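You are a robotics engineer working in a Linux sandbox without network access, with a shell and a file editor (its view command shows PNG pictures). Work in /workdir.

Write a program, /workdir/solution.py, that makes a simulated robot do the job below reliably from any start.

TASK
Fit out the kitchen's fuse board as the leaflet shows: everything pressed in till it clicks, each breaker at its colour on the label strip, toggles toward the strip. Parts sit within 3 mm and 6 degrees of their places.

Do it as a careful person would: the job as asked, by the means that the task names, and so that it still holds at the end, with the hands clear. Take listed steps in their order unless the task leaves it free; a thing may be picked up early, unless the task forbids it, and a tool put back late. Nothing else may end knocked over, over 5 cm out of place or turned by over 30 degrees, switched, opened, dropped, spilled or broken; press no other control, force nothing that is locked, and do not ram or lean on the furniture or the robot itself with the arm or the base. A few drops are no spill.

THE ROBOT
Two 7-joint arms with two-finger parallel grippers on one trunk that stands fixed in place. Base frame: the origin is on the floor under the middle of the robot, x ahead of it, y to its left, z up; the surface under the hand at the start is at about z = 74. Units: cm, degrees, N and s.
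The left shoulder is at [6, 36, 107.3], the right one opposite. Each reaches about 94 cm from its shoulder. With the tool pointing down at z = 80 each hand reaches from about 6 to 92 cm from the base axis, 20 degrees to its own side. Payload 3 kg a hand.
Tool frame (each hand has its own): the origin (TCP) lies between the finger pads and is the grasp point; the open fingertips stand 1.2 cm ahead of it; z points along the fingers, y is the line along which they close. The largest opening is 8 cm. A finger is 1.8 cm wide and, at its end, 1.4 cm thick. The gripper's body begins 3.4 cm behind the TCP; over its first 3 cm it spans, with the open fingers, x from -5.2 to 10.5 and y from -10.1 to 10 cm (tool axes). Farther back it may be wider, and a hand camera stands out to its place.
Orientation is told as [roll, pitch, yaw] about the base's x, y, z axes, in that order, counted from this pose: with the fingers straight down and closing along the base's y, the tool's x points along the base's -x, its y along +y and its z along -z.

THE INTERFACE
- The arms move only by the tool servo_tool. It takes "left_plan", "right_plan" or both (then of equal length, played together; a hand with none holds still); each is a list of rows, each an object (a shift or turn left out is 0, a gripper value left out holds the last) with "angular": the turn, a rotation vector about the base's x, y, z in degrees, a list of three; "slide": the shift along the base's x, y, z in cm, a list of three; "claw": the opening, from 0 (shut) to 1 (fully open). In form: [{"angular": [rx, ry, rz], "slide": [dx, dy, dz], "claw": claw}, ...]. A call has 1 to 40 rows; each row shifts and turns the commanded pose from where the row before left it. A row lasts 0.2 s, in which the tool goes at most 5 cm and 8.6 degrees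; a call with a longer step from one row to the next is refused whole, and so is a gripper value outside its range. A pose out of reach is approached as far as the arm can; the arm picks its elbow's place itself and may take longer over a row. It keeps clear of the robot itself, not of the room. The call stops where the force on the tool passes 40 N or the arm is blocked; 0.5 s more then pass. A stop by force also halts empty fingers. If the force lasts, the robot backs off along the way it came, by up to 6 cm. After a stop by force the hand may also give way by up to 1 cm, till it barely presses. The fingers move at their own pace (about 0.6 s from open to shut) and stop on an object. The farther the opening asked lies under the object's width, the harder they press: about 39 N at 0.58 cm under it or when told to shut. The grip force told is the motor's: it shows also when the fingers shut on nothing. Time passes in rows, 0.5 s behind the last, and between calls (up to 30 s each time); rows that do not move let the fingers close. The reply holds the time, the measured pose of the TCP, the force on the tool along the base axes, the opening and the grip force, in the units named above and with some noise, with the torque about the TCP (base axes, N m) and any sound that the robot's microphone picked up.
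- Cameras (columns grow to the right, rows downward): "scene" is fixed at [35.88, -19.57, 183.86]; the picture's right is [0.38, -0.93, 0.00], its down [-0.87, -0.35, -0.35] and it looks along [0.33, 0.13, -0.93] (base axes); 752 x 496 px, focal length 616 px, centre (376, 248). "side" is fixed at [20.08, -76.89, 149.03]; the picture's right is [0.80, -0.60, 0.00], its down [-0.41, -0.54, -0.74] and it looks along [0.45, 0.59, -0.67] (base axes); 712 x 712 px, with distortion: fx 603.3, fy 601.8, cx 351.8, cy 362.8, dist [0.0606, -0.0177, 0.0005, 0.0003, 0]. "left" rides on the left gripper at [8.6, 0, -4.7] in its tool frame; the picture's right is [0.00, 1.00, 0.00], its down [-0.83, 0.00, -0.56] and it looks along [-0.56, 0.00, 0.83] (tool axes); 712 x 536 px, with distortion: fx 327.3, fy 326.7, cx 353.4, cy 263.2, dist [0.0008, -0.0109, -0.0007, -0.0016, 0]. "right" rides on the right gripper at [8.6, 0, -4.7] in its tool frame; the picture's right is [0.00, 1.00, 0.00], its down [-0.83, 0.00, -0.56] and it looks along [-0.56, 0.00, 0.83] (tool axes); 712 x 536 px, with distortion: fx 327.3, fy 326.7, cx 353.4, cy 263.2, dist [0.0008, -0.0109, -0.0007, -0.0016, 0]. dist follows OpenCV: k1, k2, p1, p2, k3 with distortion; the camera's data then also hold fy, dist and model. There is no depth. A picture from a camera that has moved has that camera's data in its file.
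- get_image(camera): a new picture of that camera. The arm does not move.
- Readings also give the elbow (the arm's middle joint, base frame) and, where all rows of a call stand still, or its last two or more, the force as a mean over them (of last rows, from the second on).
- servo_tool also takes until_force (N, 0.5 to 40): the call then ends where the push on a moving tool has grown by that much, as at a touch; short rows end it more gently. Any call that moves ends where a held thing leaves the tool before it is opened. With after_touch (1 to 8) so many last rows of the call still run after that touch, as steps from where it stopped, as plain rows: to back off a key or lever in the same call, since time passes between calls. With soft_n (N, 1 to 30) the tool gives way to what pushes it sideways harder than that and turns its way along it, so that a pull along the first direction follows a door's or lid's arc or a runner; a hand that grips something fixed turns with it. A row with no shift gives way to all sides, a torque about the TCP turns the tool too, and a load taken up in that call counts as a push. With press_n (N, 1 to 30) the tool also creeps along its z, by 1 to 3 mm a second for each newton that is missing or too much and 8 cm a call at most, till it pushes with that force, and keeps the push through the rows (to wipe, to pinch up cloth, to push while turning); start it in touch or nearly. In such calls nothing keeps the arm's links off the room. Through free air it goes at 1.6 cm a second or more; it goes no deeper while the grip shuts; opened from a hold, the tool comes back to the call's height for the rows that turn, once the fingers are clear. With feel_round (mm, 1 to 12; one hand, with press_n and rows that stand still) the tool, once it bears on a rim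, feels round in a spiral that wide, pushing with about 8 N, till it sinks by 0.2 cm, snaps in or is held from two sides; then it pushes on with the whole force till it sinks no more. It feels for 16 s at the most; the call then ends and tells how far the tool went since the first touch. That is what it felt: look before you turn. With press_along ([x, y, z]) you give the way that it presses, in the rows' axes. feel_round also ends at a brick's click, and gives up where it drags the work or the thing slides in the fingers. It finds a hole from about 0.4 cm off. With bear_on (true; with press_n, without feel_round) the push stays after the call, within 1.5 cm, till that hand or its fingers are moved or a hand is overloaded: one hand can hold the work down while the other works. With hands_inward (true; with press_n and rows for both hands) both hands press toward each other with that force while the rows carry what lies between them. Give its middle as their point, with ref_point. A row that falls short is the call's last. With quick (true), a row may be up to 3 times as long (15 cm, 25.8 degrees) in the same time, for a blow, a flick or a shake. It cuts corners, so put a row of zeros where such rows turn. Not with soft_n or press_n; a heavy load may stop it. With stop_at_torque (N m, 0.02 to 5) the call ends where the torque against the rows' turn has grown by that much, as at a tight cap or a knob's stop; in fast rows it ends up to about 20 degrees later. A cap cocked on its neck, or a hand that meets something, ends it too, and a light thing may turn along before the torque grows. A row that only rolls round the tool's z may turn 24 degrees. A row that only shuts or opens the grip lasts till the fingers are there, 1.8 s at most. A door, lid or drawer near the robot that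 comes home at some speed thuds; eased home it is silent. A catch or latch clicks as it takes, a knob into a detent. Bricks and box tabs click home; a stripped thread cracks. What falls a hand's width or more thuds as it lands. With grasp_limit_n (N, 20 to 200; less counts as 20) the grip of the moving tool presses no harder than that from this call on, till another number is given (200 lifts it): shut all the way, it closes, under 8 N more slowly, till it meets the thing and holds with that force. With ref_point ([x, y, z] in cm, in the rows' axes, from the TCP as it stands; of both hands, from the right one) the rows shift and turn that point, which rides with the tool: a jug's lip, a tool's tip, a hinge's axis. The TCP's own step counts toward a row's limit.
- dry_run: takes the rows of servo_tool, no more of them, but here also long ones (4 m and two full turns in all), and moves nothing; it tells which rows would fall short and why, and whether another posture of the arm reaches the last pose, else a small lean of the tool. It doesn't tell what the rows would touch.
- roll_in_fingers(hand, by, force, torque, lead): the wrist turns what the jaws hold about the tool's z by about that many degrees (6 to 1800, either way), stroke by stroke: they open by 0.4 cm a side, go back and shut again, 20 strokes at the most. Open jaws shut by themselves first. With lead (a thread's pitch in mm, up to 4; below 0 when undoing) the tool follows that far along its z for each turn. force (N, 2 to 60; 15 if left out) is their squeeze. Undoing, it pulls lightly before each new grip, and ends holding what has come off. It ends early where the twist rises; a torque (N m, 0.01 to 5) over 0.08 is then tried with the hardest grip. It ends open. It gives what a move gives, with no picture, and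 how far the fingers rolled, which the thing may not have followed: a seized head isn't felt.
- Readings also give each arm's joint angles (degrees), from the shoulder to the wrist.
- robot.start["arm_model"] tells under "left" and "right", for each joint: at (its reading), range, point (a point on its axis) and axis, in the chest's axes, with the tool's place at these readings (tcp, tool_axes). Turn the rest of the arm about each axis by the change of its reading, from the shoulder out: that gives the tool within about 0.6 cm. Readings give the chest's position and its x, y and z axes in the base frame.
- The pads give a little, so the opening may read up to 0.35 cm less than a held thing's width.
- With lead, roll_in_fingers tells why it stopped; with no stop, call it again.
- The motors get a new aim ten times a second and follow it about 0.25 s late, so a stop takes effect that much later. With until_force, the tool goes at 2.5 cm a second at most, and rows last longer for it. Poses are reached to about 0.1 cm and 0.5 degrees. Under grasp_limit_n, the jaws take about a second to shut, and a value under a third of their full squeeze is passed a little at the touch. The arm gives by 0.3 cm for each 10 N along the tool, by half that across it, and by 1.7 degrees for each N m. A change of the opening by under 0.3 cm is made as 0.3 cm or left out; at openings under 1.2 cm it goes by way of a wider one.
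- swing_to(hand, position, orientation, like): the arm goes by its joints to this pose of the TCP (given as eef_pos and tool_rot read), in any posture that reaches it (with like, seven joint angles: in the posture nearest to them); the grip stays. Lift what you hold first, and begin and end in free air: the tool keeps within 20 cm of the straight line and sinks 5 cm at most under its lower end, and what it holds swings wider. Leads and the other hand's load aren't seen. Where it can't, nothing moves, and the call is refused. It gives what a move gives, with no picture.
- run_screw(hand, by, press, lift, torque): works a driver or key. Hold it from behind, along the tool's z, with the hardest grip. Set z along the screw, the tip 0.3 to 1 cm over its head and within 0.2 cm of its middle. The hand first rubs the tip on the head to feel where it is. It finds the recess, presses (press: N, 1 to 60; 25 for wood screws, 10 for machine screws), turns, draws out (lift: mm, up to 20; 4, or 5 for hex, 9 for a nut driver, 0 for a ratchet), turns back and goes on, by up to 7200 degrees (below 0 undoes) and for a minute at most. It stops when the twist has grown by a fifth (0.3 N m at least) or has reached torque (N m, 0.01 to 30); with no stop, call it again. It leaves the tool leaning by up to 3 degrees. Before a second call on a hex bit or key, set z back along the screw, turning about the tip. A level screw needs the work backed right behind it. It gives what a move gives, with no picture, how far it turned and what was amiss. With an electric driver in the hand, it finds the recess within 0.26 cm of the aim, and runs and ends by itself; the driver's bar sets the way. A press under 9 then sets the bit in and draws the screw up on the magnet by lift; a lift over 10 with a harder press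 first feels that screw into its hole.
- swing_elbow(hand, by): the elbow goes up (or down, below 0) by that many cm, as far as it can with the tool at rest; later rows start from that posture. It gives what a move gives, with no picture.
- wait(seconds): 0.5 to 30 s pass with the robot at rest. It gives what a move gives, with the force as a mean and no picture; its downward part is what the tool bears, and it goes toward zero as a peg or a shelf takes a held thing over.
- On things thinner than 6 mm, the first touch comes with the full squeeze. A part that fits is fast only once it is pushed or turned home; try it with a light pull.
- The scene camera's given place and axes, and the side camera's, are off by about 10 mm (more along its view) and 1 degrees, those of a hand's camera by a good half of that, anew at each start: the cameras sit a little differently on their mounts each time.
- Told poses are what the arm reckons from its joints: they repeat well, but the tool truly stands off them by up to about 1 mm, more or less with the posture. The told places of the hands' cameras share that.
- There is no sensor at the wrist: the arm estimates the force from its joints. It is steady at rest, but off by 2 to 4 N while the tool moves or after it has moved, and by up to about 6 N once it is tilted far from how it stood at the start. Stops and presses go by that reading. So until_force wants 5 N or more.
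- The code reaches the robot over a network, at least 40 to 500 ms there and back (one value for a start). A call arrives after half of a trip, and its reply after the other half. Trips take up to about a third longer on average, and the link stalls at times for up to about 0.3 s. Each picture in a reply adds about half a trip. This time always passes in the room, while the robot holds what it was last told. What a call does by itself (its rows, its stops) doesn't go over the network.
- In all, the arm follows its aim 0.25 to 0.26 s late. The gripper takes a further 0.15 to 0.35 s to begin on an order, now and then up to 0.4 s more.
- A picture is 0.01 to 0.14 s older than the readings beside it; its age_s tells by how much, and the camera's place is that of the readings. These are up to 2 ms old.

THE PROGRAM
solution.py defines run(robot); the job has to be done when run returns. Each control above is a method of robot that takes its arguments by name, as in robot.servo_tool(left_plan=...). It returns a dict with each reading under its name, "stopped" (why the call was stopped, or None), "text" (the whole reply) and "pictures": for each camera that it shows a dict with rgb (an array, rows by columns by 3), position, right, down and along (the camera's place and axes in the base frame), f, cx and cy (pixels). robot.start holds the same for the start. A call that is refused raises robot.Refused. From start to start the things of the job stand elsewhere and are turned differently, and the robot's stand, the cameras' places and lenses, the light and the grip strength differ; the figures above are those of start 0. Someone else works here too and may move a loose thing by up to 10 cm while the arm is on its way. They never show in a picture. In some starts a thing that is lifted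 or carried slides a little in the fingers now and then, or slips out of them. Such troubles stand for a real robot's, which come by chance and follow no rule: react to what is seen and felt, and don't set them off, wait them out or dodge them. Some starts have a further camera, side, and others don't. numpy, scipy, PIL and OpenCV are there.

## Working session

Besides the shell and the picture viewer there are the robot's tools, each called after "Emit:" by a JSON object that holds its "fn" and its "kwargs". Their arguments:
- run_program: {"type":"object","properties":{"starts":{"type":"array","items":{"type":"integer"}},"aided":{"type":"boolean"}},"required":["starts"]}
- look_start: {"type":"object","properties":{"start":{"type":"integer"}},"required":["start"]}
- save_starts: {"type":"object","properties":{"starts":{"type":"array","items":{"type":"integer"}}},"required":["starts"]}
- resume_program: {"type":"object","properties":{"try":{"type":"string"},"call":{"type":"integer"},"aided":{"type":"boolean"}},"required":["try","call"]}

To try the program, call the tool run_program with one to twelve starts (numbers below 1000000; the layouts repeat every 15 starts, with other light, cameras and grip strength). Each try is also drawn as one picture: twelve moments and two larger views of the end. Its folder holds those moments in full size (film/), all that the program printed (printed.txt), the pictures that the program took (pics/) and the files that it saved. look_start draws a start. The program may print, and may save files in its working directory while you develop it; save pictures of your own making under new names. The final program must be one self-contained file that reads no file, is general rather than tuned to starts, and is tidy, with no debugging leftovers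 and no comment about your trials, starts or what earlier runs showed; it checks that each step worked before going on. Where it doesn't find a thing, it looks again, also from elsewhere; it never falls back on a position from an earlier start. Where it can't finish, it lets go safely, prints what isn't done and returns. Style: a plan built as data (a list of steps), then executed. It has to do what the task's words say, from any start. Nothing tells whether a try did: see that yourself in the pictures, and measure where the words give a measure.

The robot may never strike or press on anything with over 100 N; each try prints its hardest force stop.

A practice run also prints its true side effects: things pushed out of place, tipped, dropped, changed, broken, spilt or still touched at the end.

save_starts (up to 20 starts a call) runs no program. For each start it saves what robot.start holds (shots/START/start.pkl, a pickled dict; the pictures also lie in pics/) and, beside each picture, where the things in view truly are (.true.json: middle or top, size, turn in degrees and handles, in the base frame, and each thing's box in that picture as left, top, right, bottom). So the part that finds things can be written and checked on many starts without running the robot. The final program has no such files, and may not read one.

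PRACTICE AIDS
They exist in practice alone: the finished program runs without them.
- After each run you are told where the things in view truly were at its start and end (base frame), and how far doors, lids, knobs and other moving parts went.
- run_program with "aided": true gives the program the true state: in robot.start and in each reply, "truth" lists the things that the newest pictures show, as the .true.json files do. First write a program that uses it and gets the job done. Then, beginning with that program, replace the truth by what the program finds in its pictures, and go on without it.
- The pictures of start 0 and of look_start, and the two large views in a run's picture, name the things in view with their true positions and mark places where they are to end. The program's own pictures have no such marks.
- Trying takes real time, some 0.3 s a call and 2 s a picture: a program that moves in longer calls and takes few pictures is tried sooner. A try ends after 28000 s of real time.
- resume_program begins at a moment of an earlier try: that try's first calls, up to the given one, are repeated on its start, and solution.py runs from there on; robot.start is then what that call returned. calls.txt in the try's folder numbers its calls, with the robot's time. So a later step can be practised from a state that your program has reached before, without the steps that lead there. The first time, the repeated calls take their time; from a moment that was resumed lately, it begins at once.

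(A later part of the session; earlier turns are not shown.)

View /workdir/v/a.png

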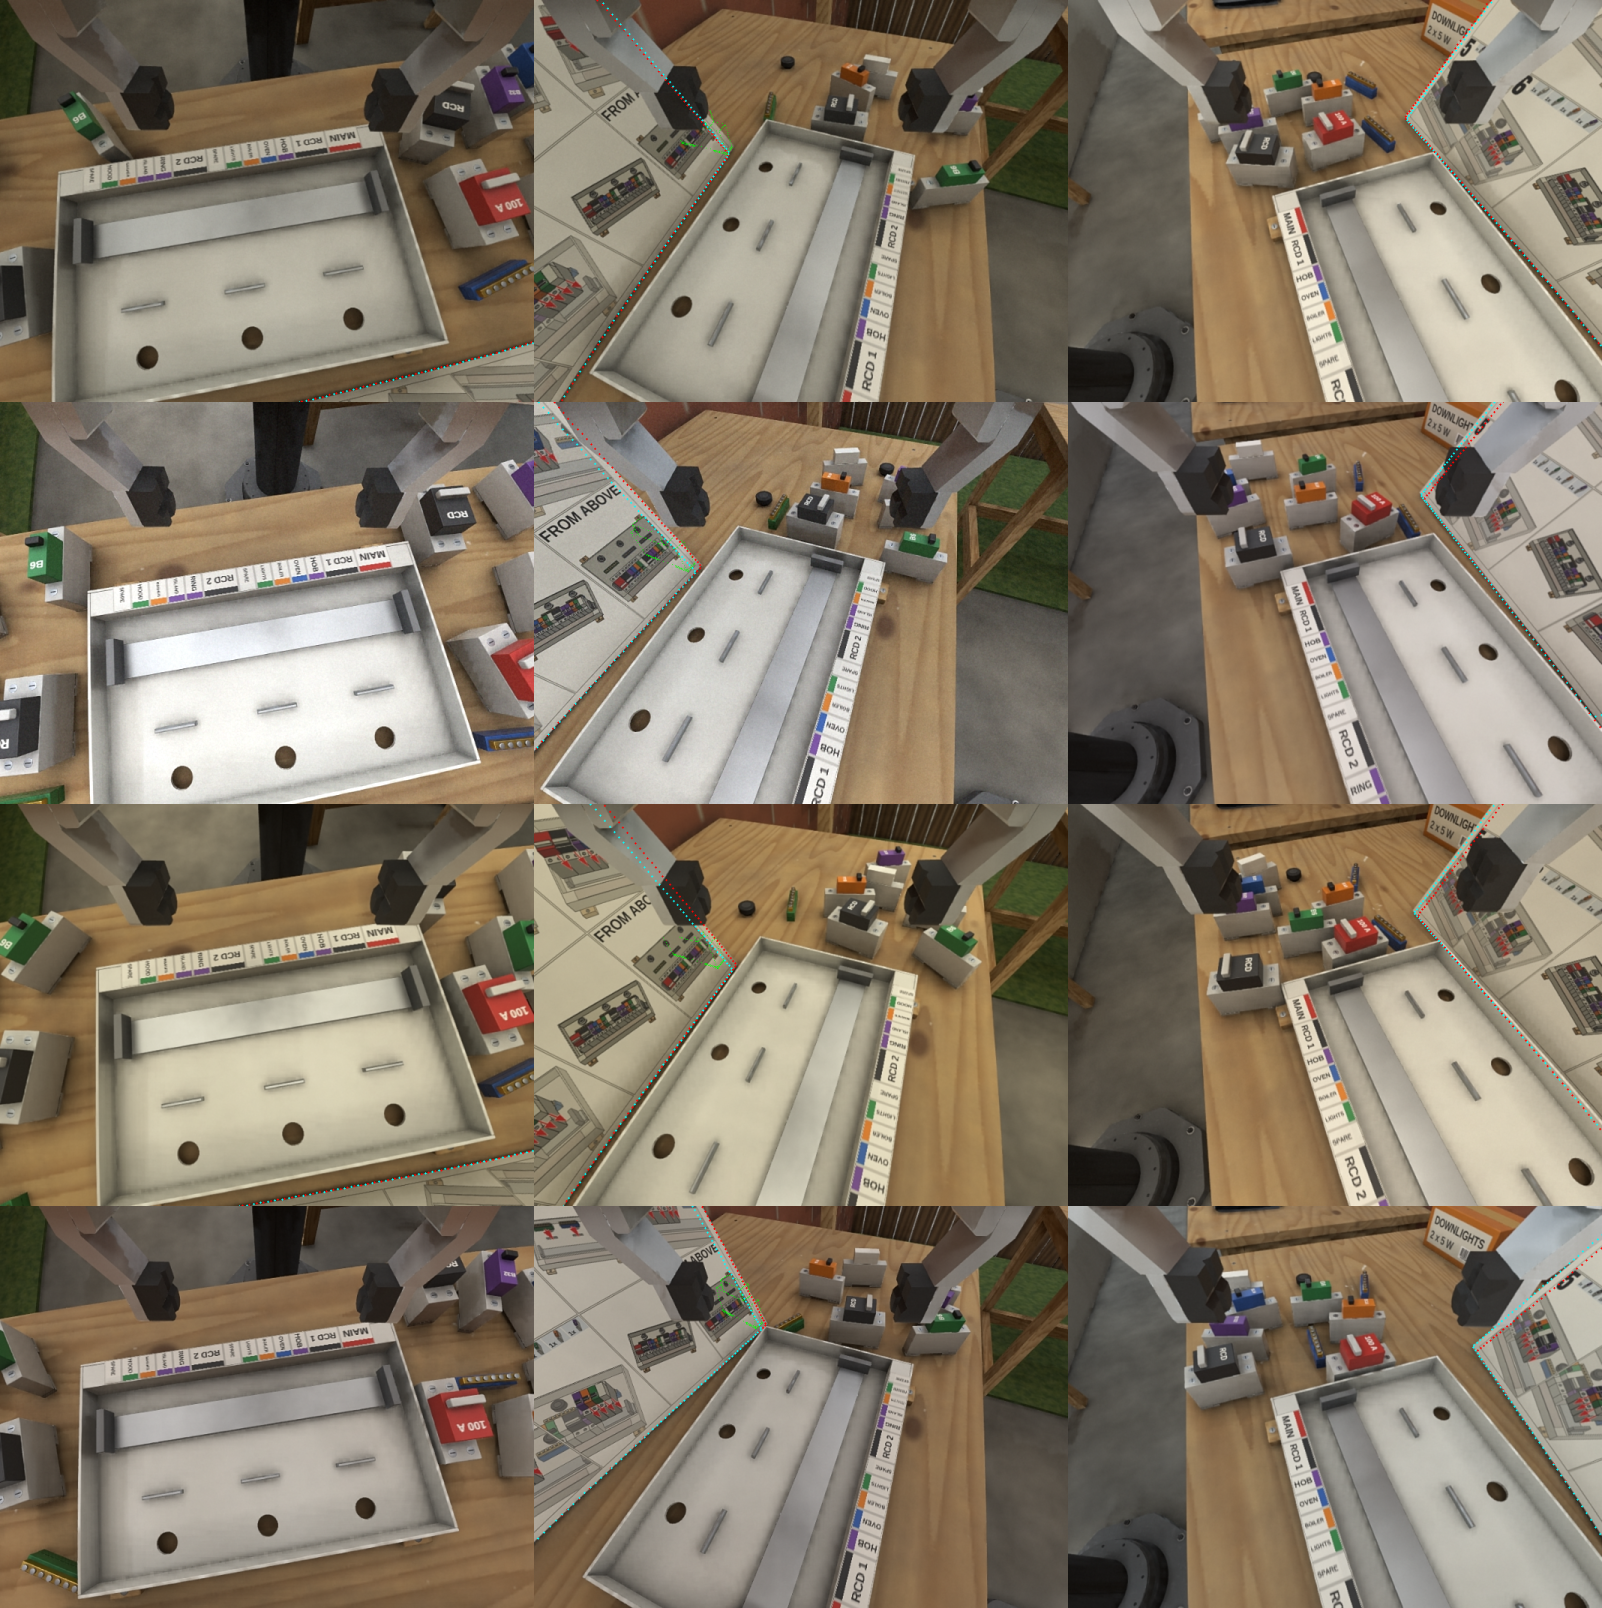

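```bash
cd /workdir; ls; wc -l src/*.py; cat build.sh; cat src/10_geometry.py src/20_shapes.py
```

```text
build.sh
dev
pics
runs
shots
solution.py
src
src_020
src_025
src_026a
start0
v
  134 src/10_geometry.py
  162 src/20_shapes.py
  169 src/30_view.py
  354 src/40_find.py
  193 src/50_arm.py
  280 src/60_grasp.py
  250 src/70_bench.py
  202 src/80_job.py
   86 src/90_debug.py
 1830 total
#!/bin/bash
cd /workdir
if [ "$1" = final ]; then cat src/[0-8]*.py > solution.py; else cat src/[0-9]*.py > solution.py; fi
python3 -m pyflakes solution.py 2>/dev/null | head; python3 -c "import ast;ast.parse(open('solution.py').read())"; wc -l solution.py
import itertools
from contextlib import suppress
from dataclasses import dataclass, replace

import cv2
import numpy as np
from scipy import ndimage
from scipy.spatial.transform import Rotation

# ---------------------------------------------------------------- geometry

TABLE_Z = 74.0
UP = np.array([0.0, 0.0, 1.0])
CORNERS = np.array(list(itertools.product((-1.0, 1.0), repeat=3)))
BOX_EDGES = [(a, b) for a, b in itertools.combinations(CORNERS, 2) if (a != b).sum() == 1]


def frame(shift=(0, 0, 0), turn=(0, 0, 0)):
    """A 4x4 pose (or a stack of them) from a shift and a rotation vector in degrees."""
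    shift, turn = np.broadcast_arrays(np.asarray(shift, float), np.asarray(turn, float))
    pose = np.tile(np.eye(4), shift.shape[:-1] + (1, 1))
    pose[..., :3, :3] = Rotation.from_rotvec(np.radians(turn).reshape(-1, 3)).as_matrix().reshape(turn.shape + (3,))
    pose[..., :3, 3] = shift
    return pose


def flat(x, y, yaw=0.0, z=TABLE_Z):
    return frame((x, y, z), (0, 0, yaw))


def apply(pose, points):
    return np.asarray(points, float) @ pose[:3, :3].T + pose[:3, 3]


def nudged(pose, change, pivot=None):
    """The pose shifted by change[:3] and turned by change[3:] about a point, in base axes."""
    pivot = pose[:3, 3] if pivot is None else pivot
    change = np.asarray(change, float)
    return frame(pivot + change[..., :3], change[..., 3:]) @ frame(-pivot) @ pose


def raised(pose, height):
    return frame(height * UP) @ pose


def turn_between(start, end):
    return np.degrees(Rotation.from_matrix(end[:3, :3] @ start[:3, :3].T).as_rotvec())


def yaw_of(pose):
    return np.degrees(np.arctan2(pose[1, 0] - pose[0, 1], pose[0, 0] + pose[1, 1]))


def unit(vectors):
    return vectors / np.maximum(np.linalg.norm(vectors, axis=-1, keepdims=True), 1e-9)


@dataclass
class Solids:
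    """Oriented boxes; one marked round is the cylinder inside its box."""
    mid: np.ndarray
    axes: np.ndarray
    half: np.ndarray
    round: np.ndarray

    @staticmethod
    def of(spans, round_ones=False):
        """From rows of (x0, x1, y0, y1, z0, z1)."""
        spans = np.array(spans, float).reshape(-1, 3, 2)
        return Solids(spans.mean(2), np.tile(np.eye(3), (len(spans), 1, 1)),
                      abs(spans[..., 1] - spans[..., 0]) / 2, np.full(len(spans), round_ones))

    def __add__(self, other):
        return Solids(*(np.concatenate(pair) for pair in zip(vars(self).values(), vars(other).values())))

    def __len__(self):
        return len(self.mid)

    def __getitem__(self, which):
        return Solids(*(values[which] for values in vars(self).values()))

    def at(self, poses):
        """The solids at a pose, or a copy of them at each of a stack of poses."""
        poses = poses.reshape(-1, 1, 4, 4)
        turns = poses[..., :3, :3]
        mid = (turns @ self.mid[..., None])[..., 0] + poses[..., :3, 3]
        return Solids(mid.reshape(-1, 3), (turns @ self.axes).reshape(-1, 3, 3),
                      np.tile(self.half, (len(poses), 1)), np.tile(self.round, len(poses)))

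    def grown(self, margin):
        return Solids(self.mid, self.axes, np.maximum(self.half + margin, 1e-3), self.round)

    def corners(self):
        return (self.mid[:, None] + (CORNERS * self.half[:, None]) @ self.axes.transpose(0, 2, 1)).reshape(-1, 3)

    def contains(self, points):
        local = (points[None] - self.mid[:, None]) @ self.axes / self.half[:, None]
        outside_round = self.round[:, None] & (np.hypot(local[..., 0], local[..., 1]) > 1)
        return ((abs(local) < 1).all(2) & ~outside_round).any(0)

    def entry(self, origin, rays):
        """For each solid and ray, the multiple of the ray at which it enters (inf if it misses)."""
        start = (origin - self.mid)[:, None] @ self.axes
        along = rays @ self.axes + 1e-9
        middle, spread = -start / along, self.half[:, None] / abs(along)
        near, far = (middle - spread).max(2), (middle + spread).min(2)
        for i in np.flatnonzero(self.round):
            p, d = start[i, 0, :2], along[i, :, :2]
            a, b = (d * d).sum(1), d @ p
            root = np.sqrt(np.maximum(b * b - a * (p @ p - self.half[i, 0] ** 2), 0))
            near[i], far[i] = np.maximum(near[i], (-b - root) / a), np.minimum(far[i], (root - b) / a)
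        return np.where((near < far) & (far > 0), near, np.inf)

    def hides(self, origin, points):
        return (self.entry(origin, points - origin) < 1).any(0)

    def gaps(self, other, enough):
        """Each box's clearance from the other boxes by separating axes (below 0: overlap), at most `enough`."""
        if len(self) > 2000:
            return np.concatenate([self[first:first + 2000].gaps(other, enough) for first in range(0, len(self), 2000)])
        extent = [(abs(s.axes) * s.half[:, None]).sum(2) for s in (self, other)]
        offset = other.mid[None] - self.mid[:, None]
        i, j = np.nonzero((abs(offset) < extent[0][:, None] + extent[1][None] + enough).all(2))
        a, b = self.axes[i].transpose(0, 2, 1), other.axes[j].transpose(0, 2, 1)
        lines = unit(np.concatenate([a, b, np.cross(a[:, :, None], b[:, None]).reshape(-1, 9, 3)], 1))
        reach = sum((abs(lines @ s.axes[k]) * s.half[k][:, None]).sum(2) for s, k in ((self, i), (other, j)))
        apart = abs((lines * offset[i, j][:, None]).sum(2)) - reach
        gaps = np.full(len(self), float(enough))
        np.minimum.at(gaps, i, np.where(abs(lines).sum(2) > 0.5, apart, -np.inf).max(1))
        return gaps


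NOTHING = Solids.of([])

# ------------------------------------------------------------------ shapes
# Every shape has x toward the back of the board, y to the left and z up, as it is when fitted.

MATERIALS = ("wood", "grey", "black", "red", "orange", "green", "blue", "purple", "brass")
WOOD = MATERIALS.index("wood")
PITCH = 1.8
RAIL_X, RIB_X, HOLE_X, STRIP_X = -3.5, 3.6, 8.2, -8.65
FLOOR, RIM = 1.55, 4.0


def line(start, end, facing=(0, 0, 0), also_facing=(0, 0, 0), count=None):
    """Outline samples, as rows of point, tangent and two directions that the eye must lie toward."""
    start, end = np.array(start, float), np.array(end, float)
    count = count or round(np.clip(np.linalg.norm(end - start) / 0.2, 2, 10))
    points = start + (end - start) * (np.arange(count)[:, None] + 0.5) / count
    return np.stack(np.broadcast_arrays(points, unit(end - start), facing, also_facing), 1)


def circle(centre, radius, outward=0, upward=0, count=32):
    angle = np.arange(count) * 2 * np.pi / count
    out = np.c_[np.cos(angle), np.sin(angle), np.zeros(count)]
    return np.stack(np.broadcast_arrays(np.add(centre, radius * out), np.cross(UP, out), outward * out, upward * UP), 1)


def flanks(radius, bottom, top):
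    """The upright lines that bound a cylinder, for each side that it can be seen from."""
    out = circle(0, 1, count=24)[:, 0]
    return [line(radius * unit(a + b) + bottom * UP, radius * unit(a + b) + top * UP, side * a, -side * b, 4)
            for a, b in zip(out, np.roll(out, 1, 0)) for side in (1, -1)]


def creases_of(mid, half, is_round):
    """Sparse samples of a solid's edges, as rows of point, tangent and the normals of the faces that meet there."""
    if is_round:
        return [circle(mid + side * half * UP, half[0], 1, side, 16) for side in (1, -1)]
    return [line(mid + a * half, mid + b * half, *np.diag(a)[a == b], count=round(half[a != b][0] * 2 + 0.1) or 1)
            for a, b in BOX_EDGES]


def skin_of(mid, half, is_round, spacing):
    """Surface samples, as rows of point and of normal times area."""
    rows = []
    for axis, side in itertools.product([2] if is_round else range(3), (-1, 1)):
        counts = np.maximum(1, np.round(2 * half / spacing)).astype(int)
        counts[axis] = 1
        grid = (2 * np.indices(counts).reshape(3, -1).T + 1) / counts - 1
        grid[:, axis] = side
        area = 4 * half.prod() / half[axis] / len(grid)
        rows += [(mid + g * half, side * area * np.eye(3)[axis])
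                 for g in grid if not is_round or np.hypot(*g[:2]) < 1]
    if is_round:
        count = round(2 * np.pi * half[0] / spacing)
        rows += [(point, out * 4 * np.pi * half[0] * half[2] / count)
                 for point, _, out, _ in circle(mid, half[0], 1, count=count)]
    return np.array(rows)


class Shape:
    """Solids with a material each. The thing is told by the first material, whose middle is its anchor."""

    def __init__(self, blocks, outline=None, marks=(), round_ones=False, spacing=0.75):
        self.solids = Solids.of([block[1:] for block in blocks], round_ones)
        self.materials = np.array([MATERIALS.index(block[0]) for block in blocks])
        self.core, corners = self.solids.grown(-0.04), self.solids.corners()
        self.centre = (corners.min(0) + corners.max(0)) / 2
        each = list(zip(self.solids.mid, self.solids.half, self.solids.round))
        edges = np.concatenate(outline or [line(mid + a * half, mid + b * half) for mid, half, _ in each for a, b in BOX_EDGES])
        self.outline = np.concatenate([edges, *marks])
        creases = np.concatenate([crease for solid in each for crease in creases_of(*solid)])
        beside = 0.05 * (creases[:, 2] - creases[:, 3])
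        self.creases = creases[~self.solids.contains(creases[:, 0] + beside) & ~self.solids.contains(creases[:, 0] - beside)]
        skins = [skin_of(*solid, np.minimum(spacing, 1.5 * np.median(solid[1]))) for solid in each]
        skins = [s[~self.solids.contains(s[:, 0] + 0.05 * unit(s[:, 1]))] for s in skins]
        self.skin = np.concatenate(skins)
        self.hull = np.r_[self.skin[::2, 0], edges[::2, 0]]
        self.skin_materials = np.repeat(self.materials, [len(s) for s in skins])
        self.anchor = self.skin[self.skin_materials == self.materials[0], 0].mean(0)
        self.skin[self.skin_materials == MATERIALS.index("brass"), 1] *= (0.3, 0.3, 0)  # its top looks much like wood


def module_shape(colour, units):
    side = units * PITCH / 2 - 0.05
    blocks = [("grey" if colour == "white" else colour, -2.23, 2.23, -side, side, 4.62, 6.6),
              ("grey", -4.07, 4.07, -side, side, 0.42, 4.62),
              ("grey", -4.07, -1.8, -side, side, 0, 0.42),
              ("grey", 1.8, 4.07, -side, side, 0, 0.42)]
    if colour != "white":
        blocks.append(("grey" if units > 1 else "black", -1.48, -0.74, 0.25 - side, side - 0.25, 6.6, 7.27))
    shape = Shape(blocks)
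    shape.outline[:, 0, 2] = shape.outline[:, 0, 2].clip(0.13)  # its feet are rounded
    return shape


def bar_shape(colour):
    screws = [circle((0, 0.9 * i, 2.72), 0.24, count=8) for i in range(-3, 4)]
    return Shape([(colour, -0.69, 0.69, -3.47, 3.47, 0, 1.87), ("brass", -0.37, 0.37, -3.26, 3.26, 1.87, 2.5)],
                 marks=screws, spacing=(0.35, 0.8, 0.6))


def grommet_shape():
    outline = [circle(1.65 * UP, 1.48, -side, side, 48) for side in (1, -1)]
    outline += [circle(0.7 * UP, 1.47, side, side, 48) for side in (1, -1)]
    outline += [circle(0.08 * UP, 0.95, 1), circle(0.08 * UP, 0.95, -1, -1)]
    marks = [circle(1.76 * UP, 0.79, count=16), *flanks(1.48, 0.8, 1.55), *flanks(0.95, 0.1, 0.7)]
    return Shape([("black", -1.48, 1.48, -1.48, 1.48, 0.7, 1.65), ("black", -0.95, 0.95, -0.95, 0.95, 0, 0.7)],
                 outline, marks, round_ones=True, spacing=0.45)


def board_shape():
    blocks = [("grey", -11, 11, -17, 17, 1.16, FLOOR),
              ("grey", -11, -8.36, -17, 17, FLOOR, RIM + 0.1),
              ("grey", 10.75, 11, -17, 17, FLOOR, RIM),
              ("grey", RAIL_X - 1.75, RAIL_X + 1.75, -14.46, 14.46, FLOOR, 2.3)]
    outline = []
    for s in (-1, 1):
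        blocks += [("grey", -11, 11, s * 16.75, s * 17, FLOOR, RIM),
                   ("grey", RAIL_X - 2.2, RAIL_X + 2.2, s * 14.46, s * 15.24, FLOOR, RIM + 0.05),
                   ("wood", -12.5, 12.5, s * 13, s * 16, 0, 1.16)]
        for height, facing in ((RIM, -s), (1.16, s)):
            outline += [line((s * 11, -17, height), (s * 11, 17, height), (facing, 0, 0), count=42),
                        line((-11, s * 17, height), (11, s * 17, height), (0, facing, 0), count=37)]
        outline += [line((RAIL_X + s * 1.71, -14, 2.3), (RAIL_X + s * 1.71, 14, 2.3), (-s, 0, 0), count=35),
                    line((STRIP_X + s * 0.285, -14.4, RIM + 0.1), (STRIP_X + s * 0.285, 14.4, RIM + 0.1), count=32)]
    for y in (-10, 0, 10):
        blocks.append(("grey", RIB_X - 0.2, RIB_X + 0.2, y - 2, y + 2, FLOOR, 2.15))
        outline.append(circle((HOLE_X, y, FLOOR), 1.0, 1))
        outline += [line((RIB_X - 0.15, y + s * 2.02, 1.95), (RIB_X + 0.15, y + s * 2.02, 1.95), count=3) for s in (-1, 1)]
    shape = Shape(blocks, outline, spacing=3.0)
    shape.outline[:, 0, 2] -= 0.06  # its edges are rounded
    shape.core.mid = shape.core.mid - 0.06 * UP
    return shape


def hand_at(tools, opening, closing_to=None):
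    """The hand's solids at each tool pose. With closing_to, the fingers also fill their way to that opening."""
    hands = HAND.at(tools)
    closing_to = opening if closing_to is None else closing_to
    middle, travel = (np.broadcast_to(a, tools.shape[:-2]).ravel() for a in (opening + closing_to, opening - closing_to))
    hands.mid += hands.axes[..., 1] * np.outer(middle / 4, FINGER_SIDES).reshape(-1, 1)
    hands.half[:, 1] += np.outer(travel / 4, abs(FINGER_SIDES)).ravel()
    return hands


# In the tool frame: three pieces of each shut finger, then the body, its upper part, the camera and the wrist.
HAND = Solids.of([(-x, x, side * inner, side * outer, z0, z1) for x, inner, outer, z0, z1 in
                  ((0.9, 0, 1.4, -0.9, 1.2), (1.0, 0.8, 2.0, -2.1, -0.9), (1.05, 0.6, 2.7, -3.4, -2.1)) for side in (-1, 1)]
                 + [(-2.2, 2.2, -10.1, 10.1, -6.4, -3.4), (-2.6, 2.6, -10.3, 10.3, -10.5, -5.6),
                    (-5.2, 10.8, -1.7, 1.7, -10.5, -5.0), (-4.8, 4.8, -4.8, 4.8, -26, -9.5)])
FINGER_SIDES = np.sign(HAND.mid[:, 1])
MODULE_UNITS = {"red": 2, "black": 2, "purple": 1, "blue": 1, "orange": 1, "green": 1, "white": 1}
SHAPES = {f"{colour} module": module_shape(colour, units) for colour, units in MODULE_UNITS.items()}
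SHAPES.update({f"{colour} bar": bar_shape(colour) for colour in ("green", "blue")})
SHAPES["grommet"] = grommet_shape()
BOARD = board_shape()
# What looks unlike the rest of the tray: its label strip, its end stops and its holes.
BOARD_MARKINGS = (Solids.of([(STRIP_X - 0.3, STRIP_X + 0.3, -15, 15, RIM, RIM + 0.1)]
                            + [(RAIL_X - 2.2, RAIL_X + 2.2, s * 14.46, s * 15.24, FLOOR, RIM) for s in (-1, 1)])
                  + Solids.of([(HOLE_X - 1, HOLE_X + 1, y - 1, y + 1, 1.16, FLOOR) for y in (-10, 0, 10)], True)).grown(0.15)
LEAFLET = Shape([("grey", 0, 0.3, -20.2, 20.2, 0, 31.5)], spacing=2.0)
LEAFLET_FOOT = Solids.of([(0.5, 20, -20.2, 20.2, 0, 0.5)])
LEAFLET_LEAN = frame(turn=(0, 28, 0))
```

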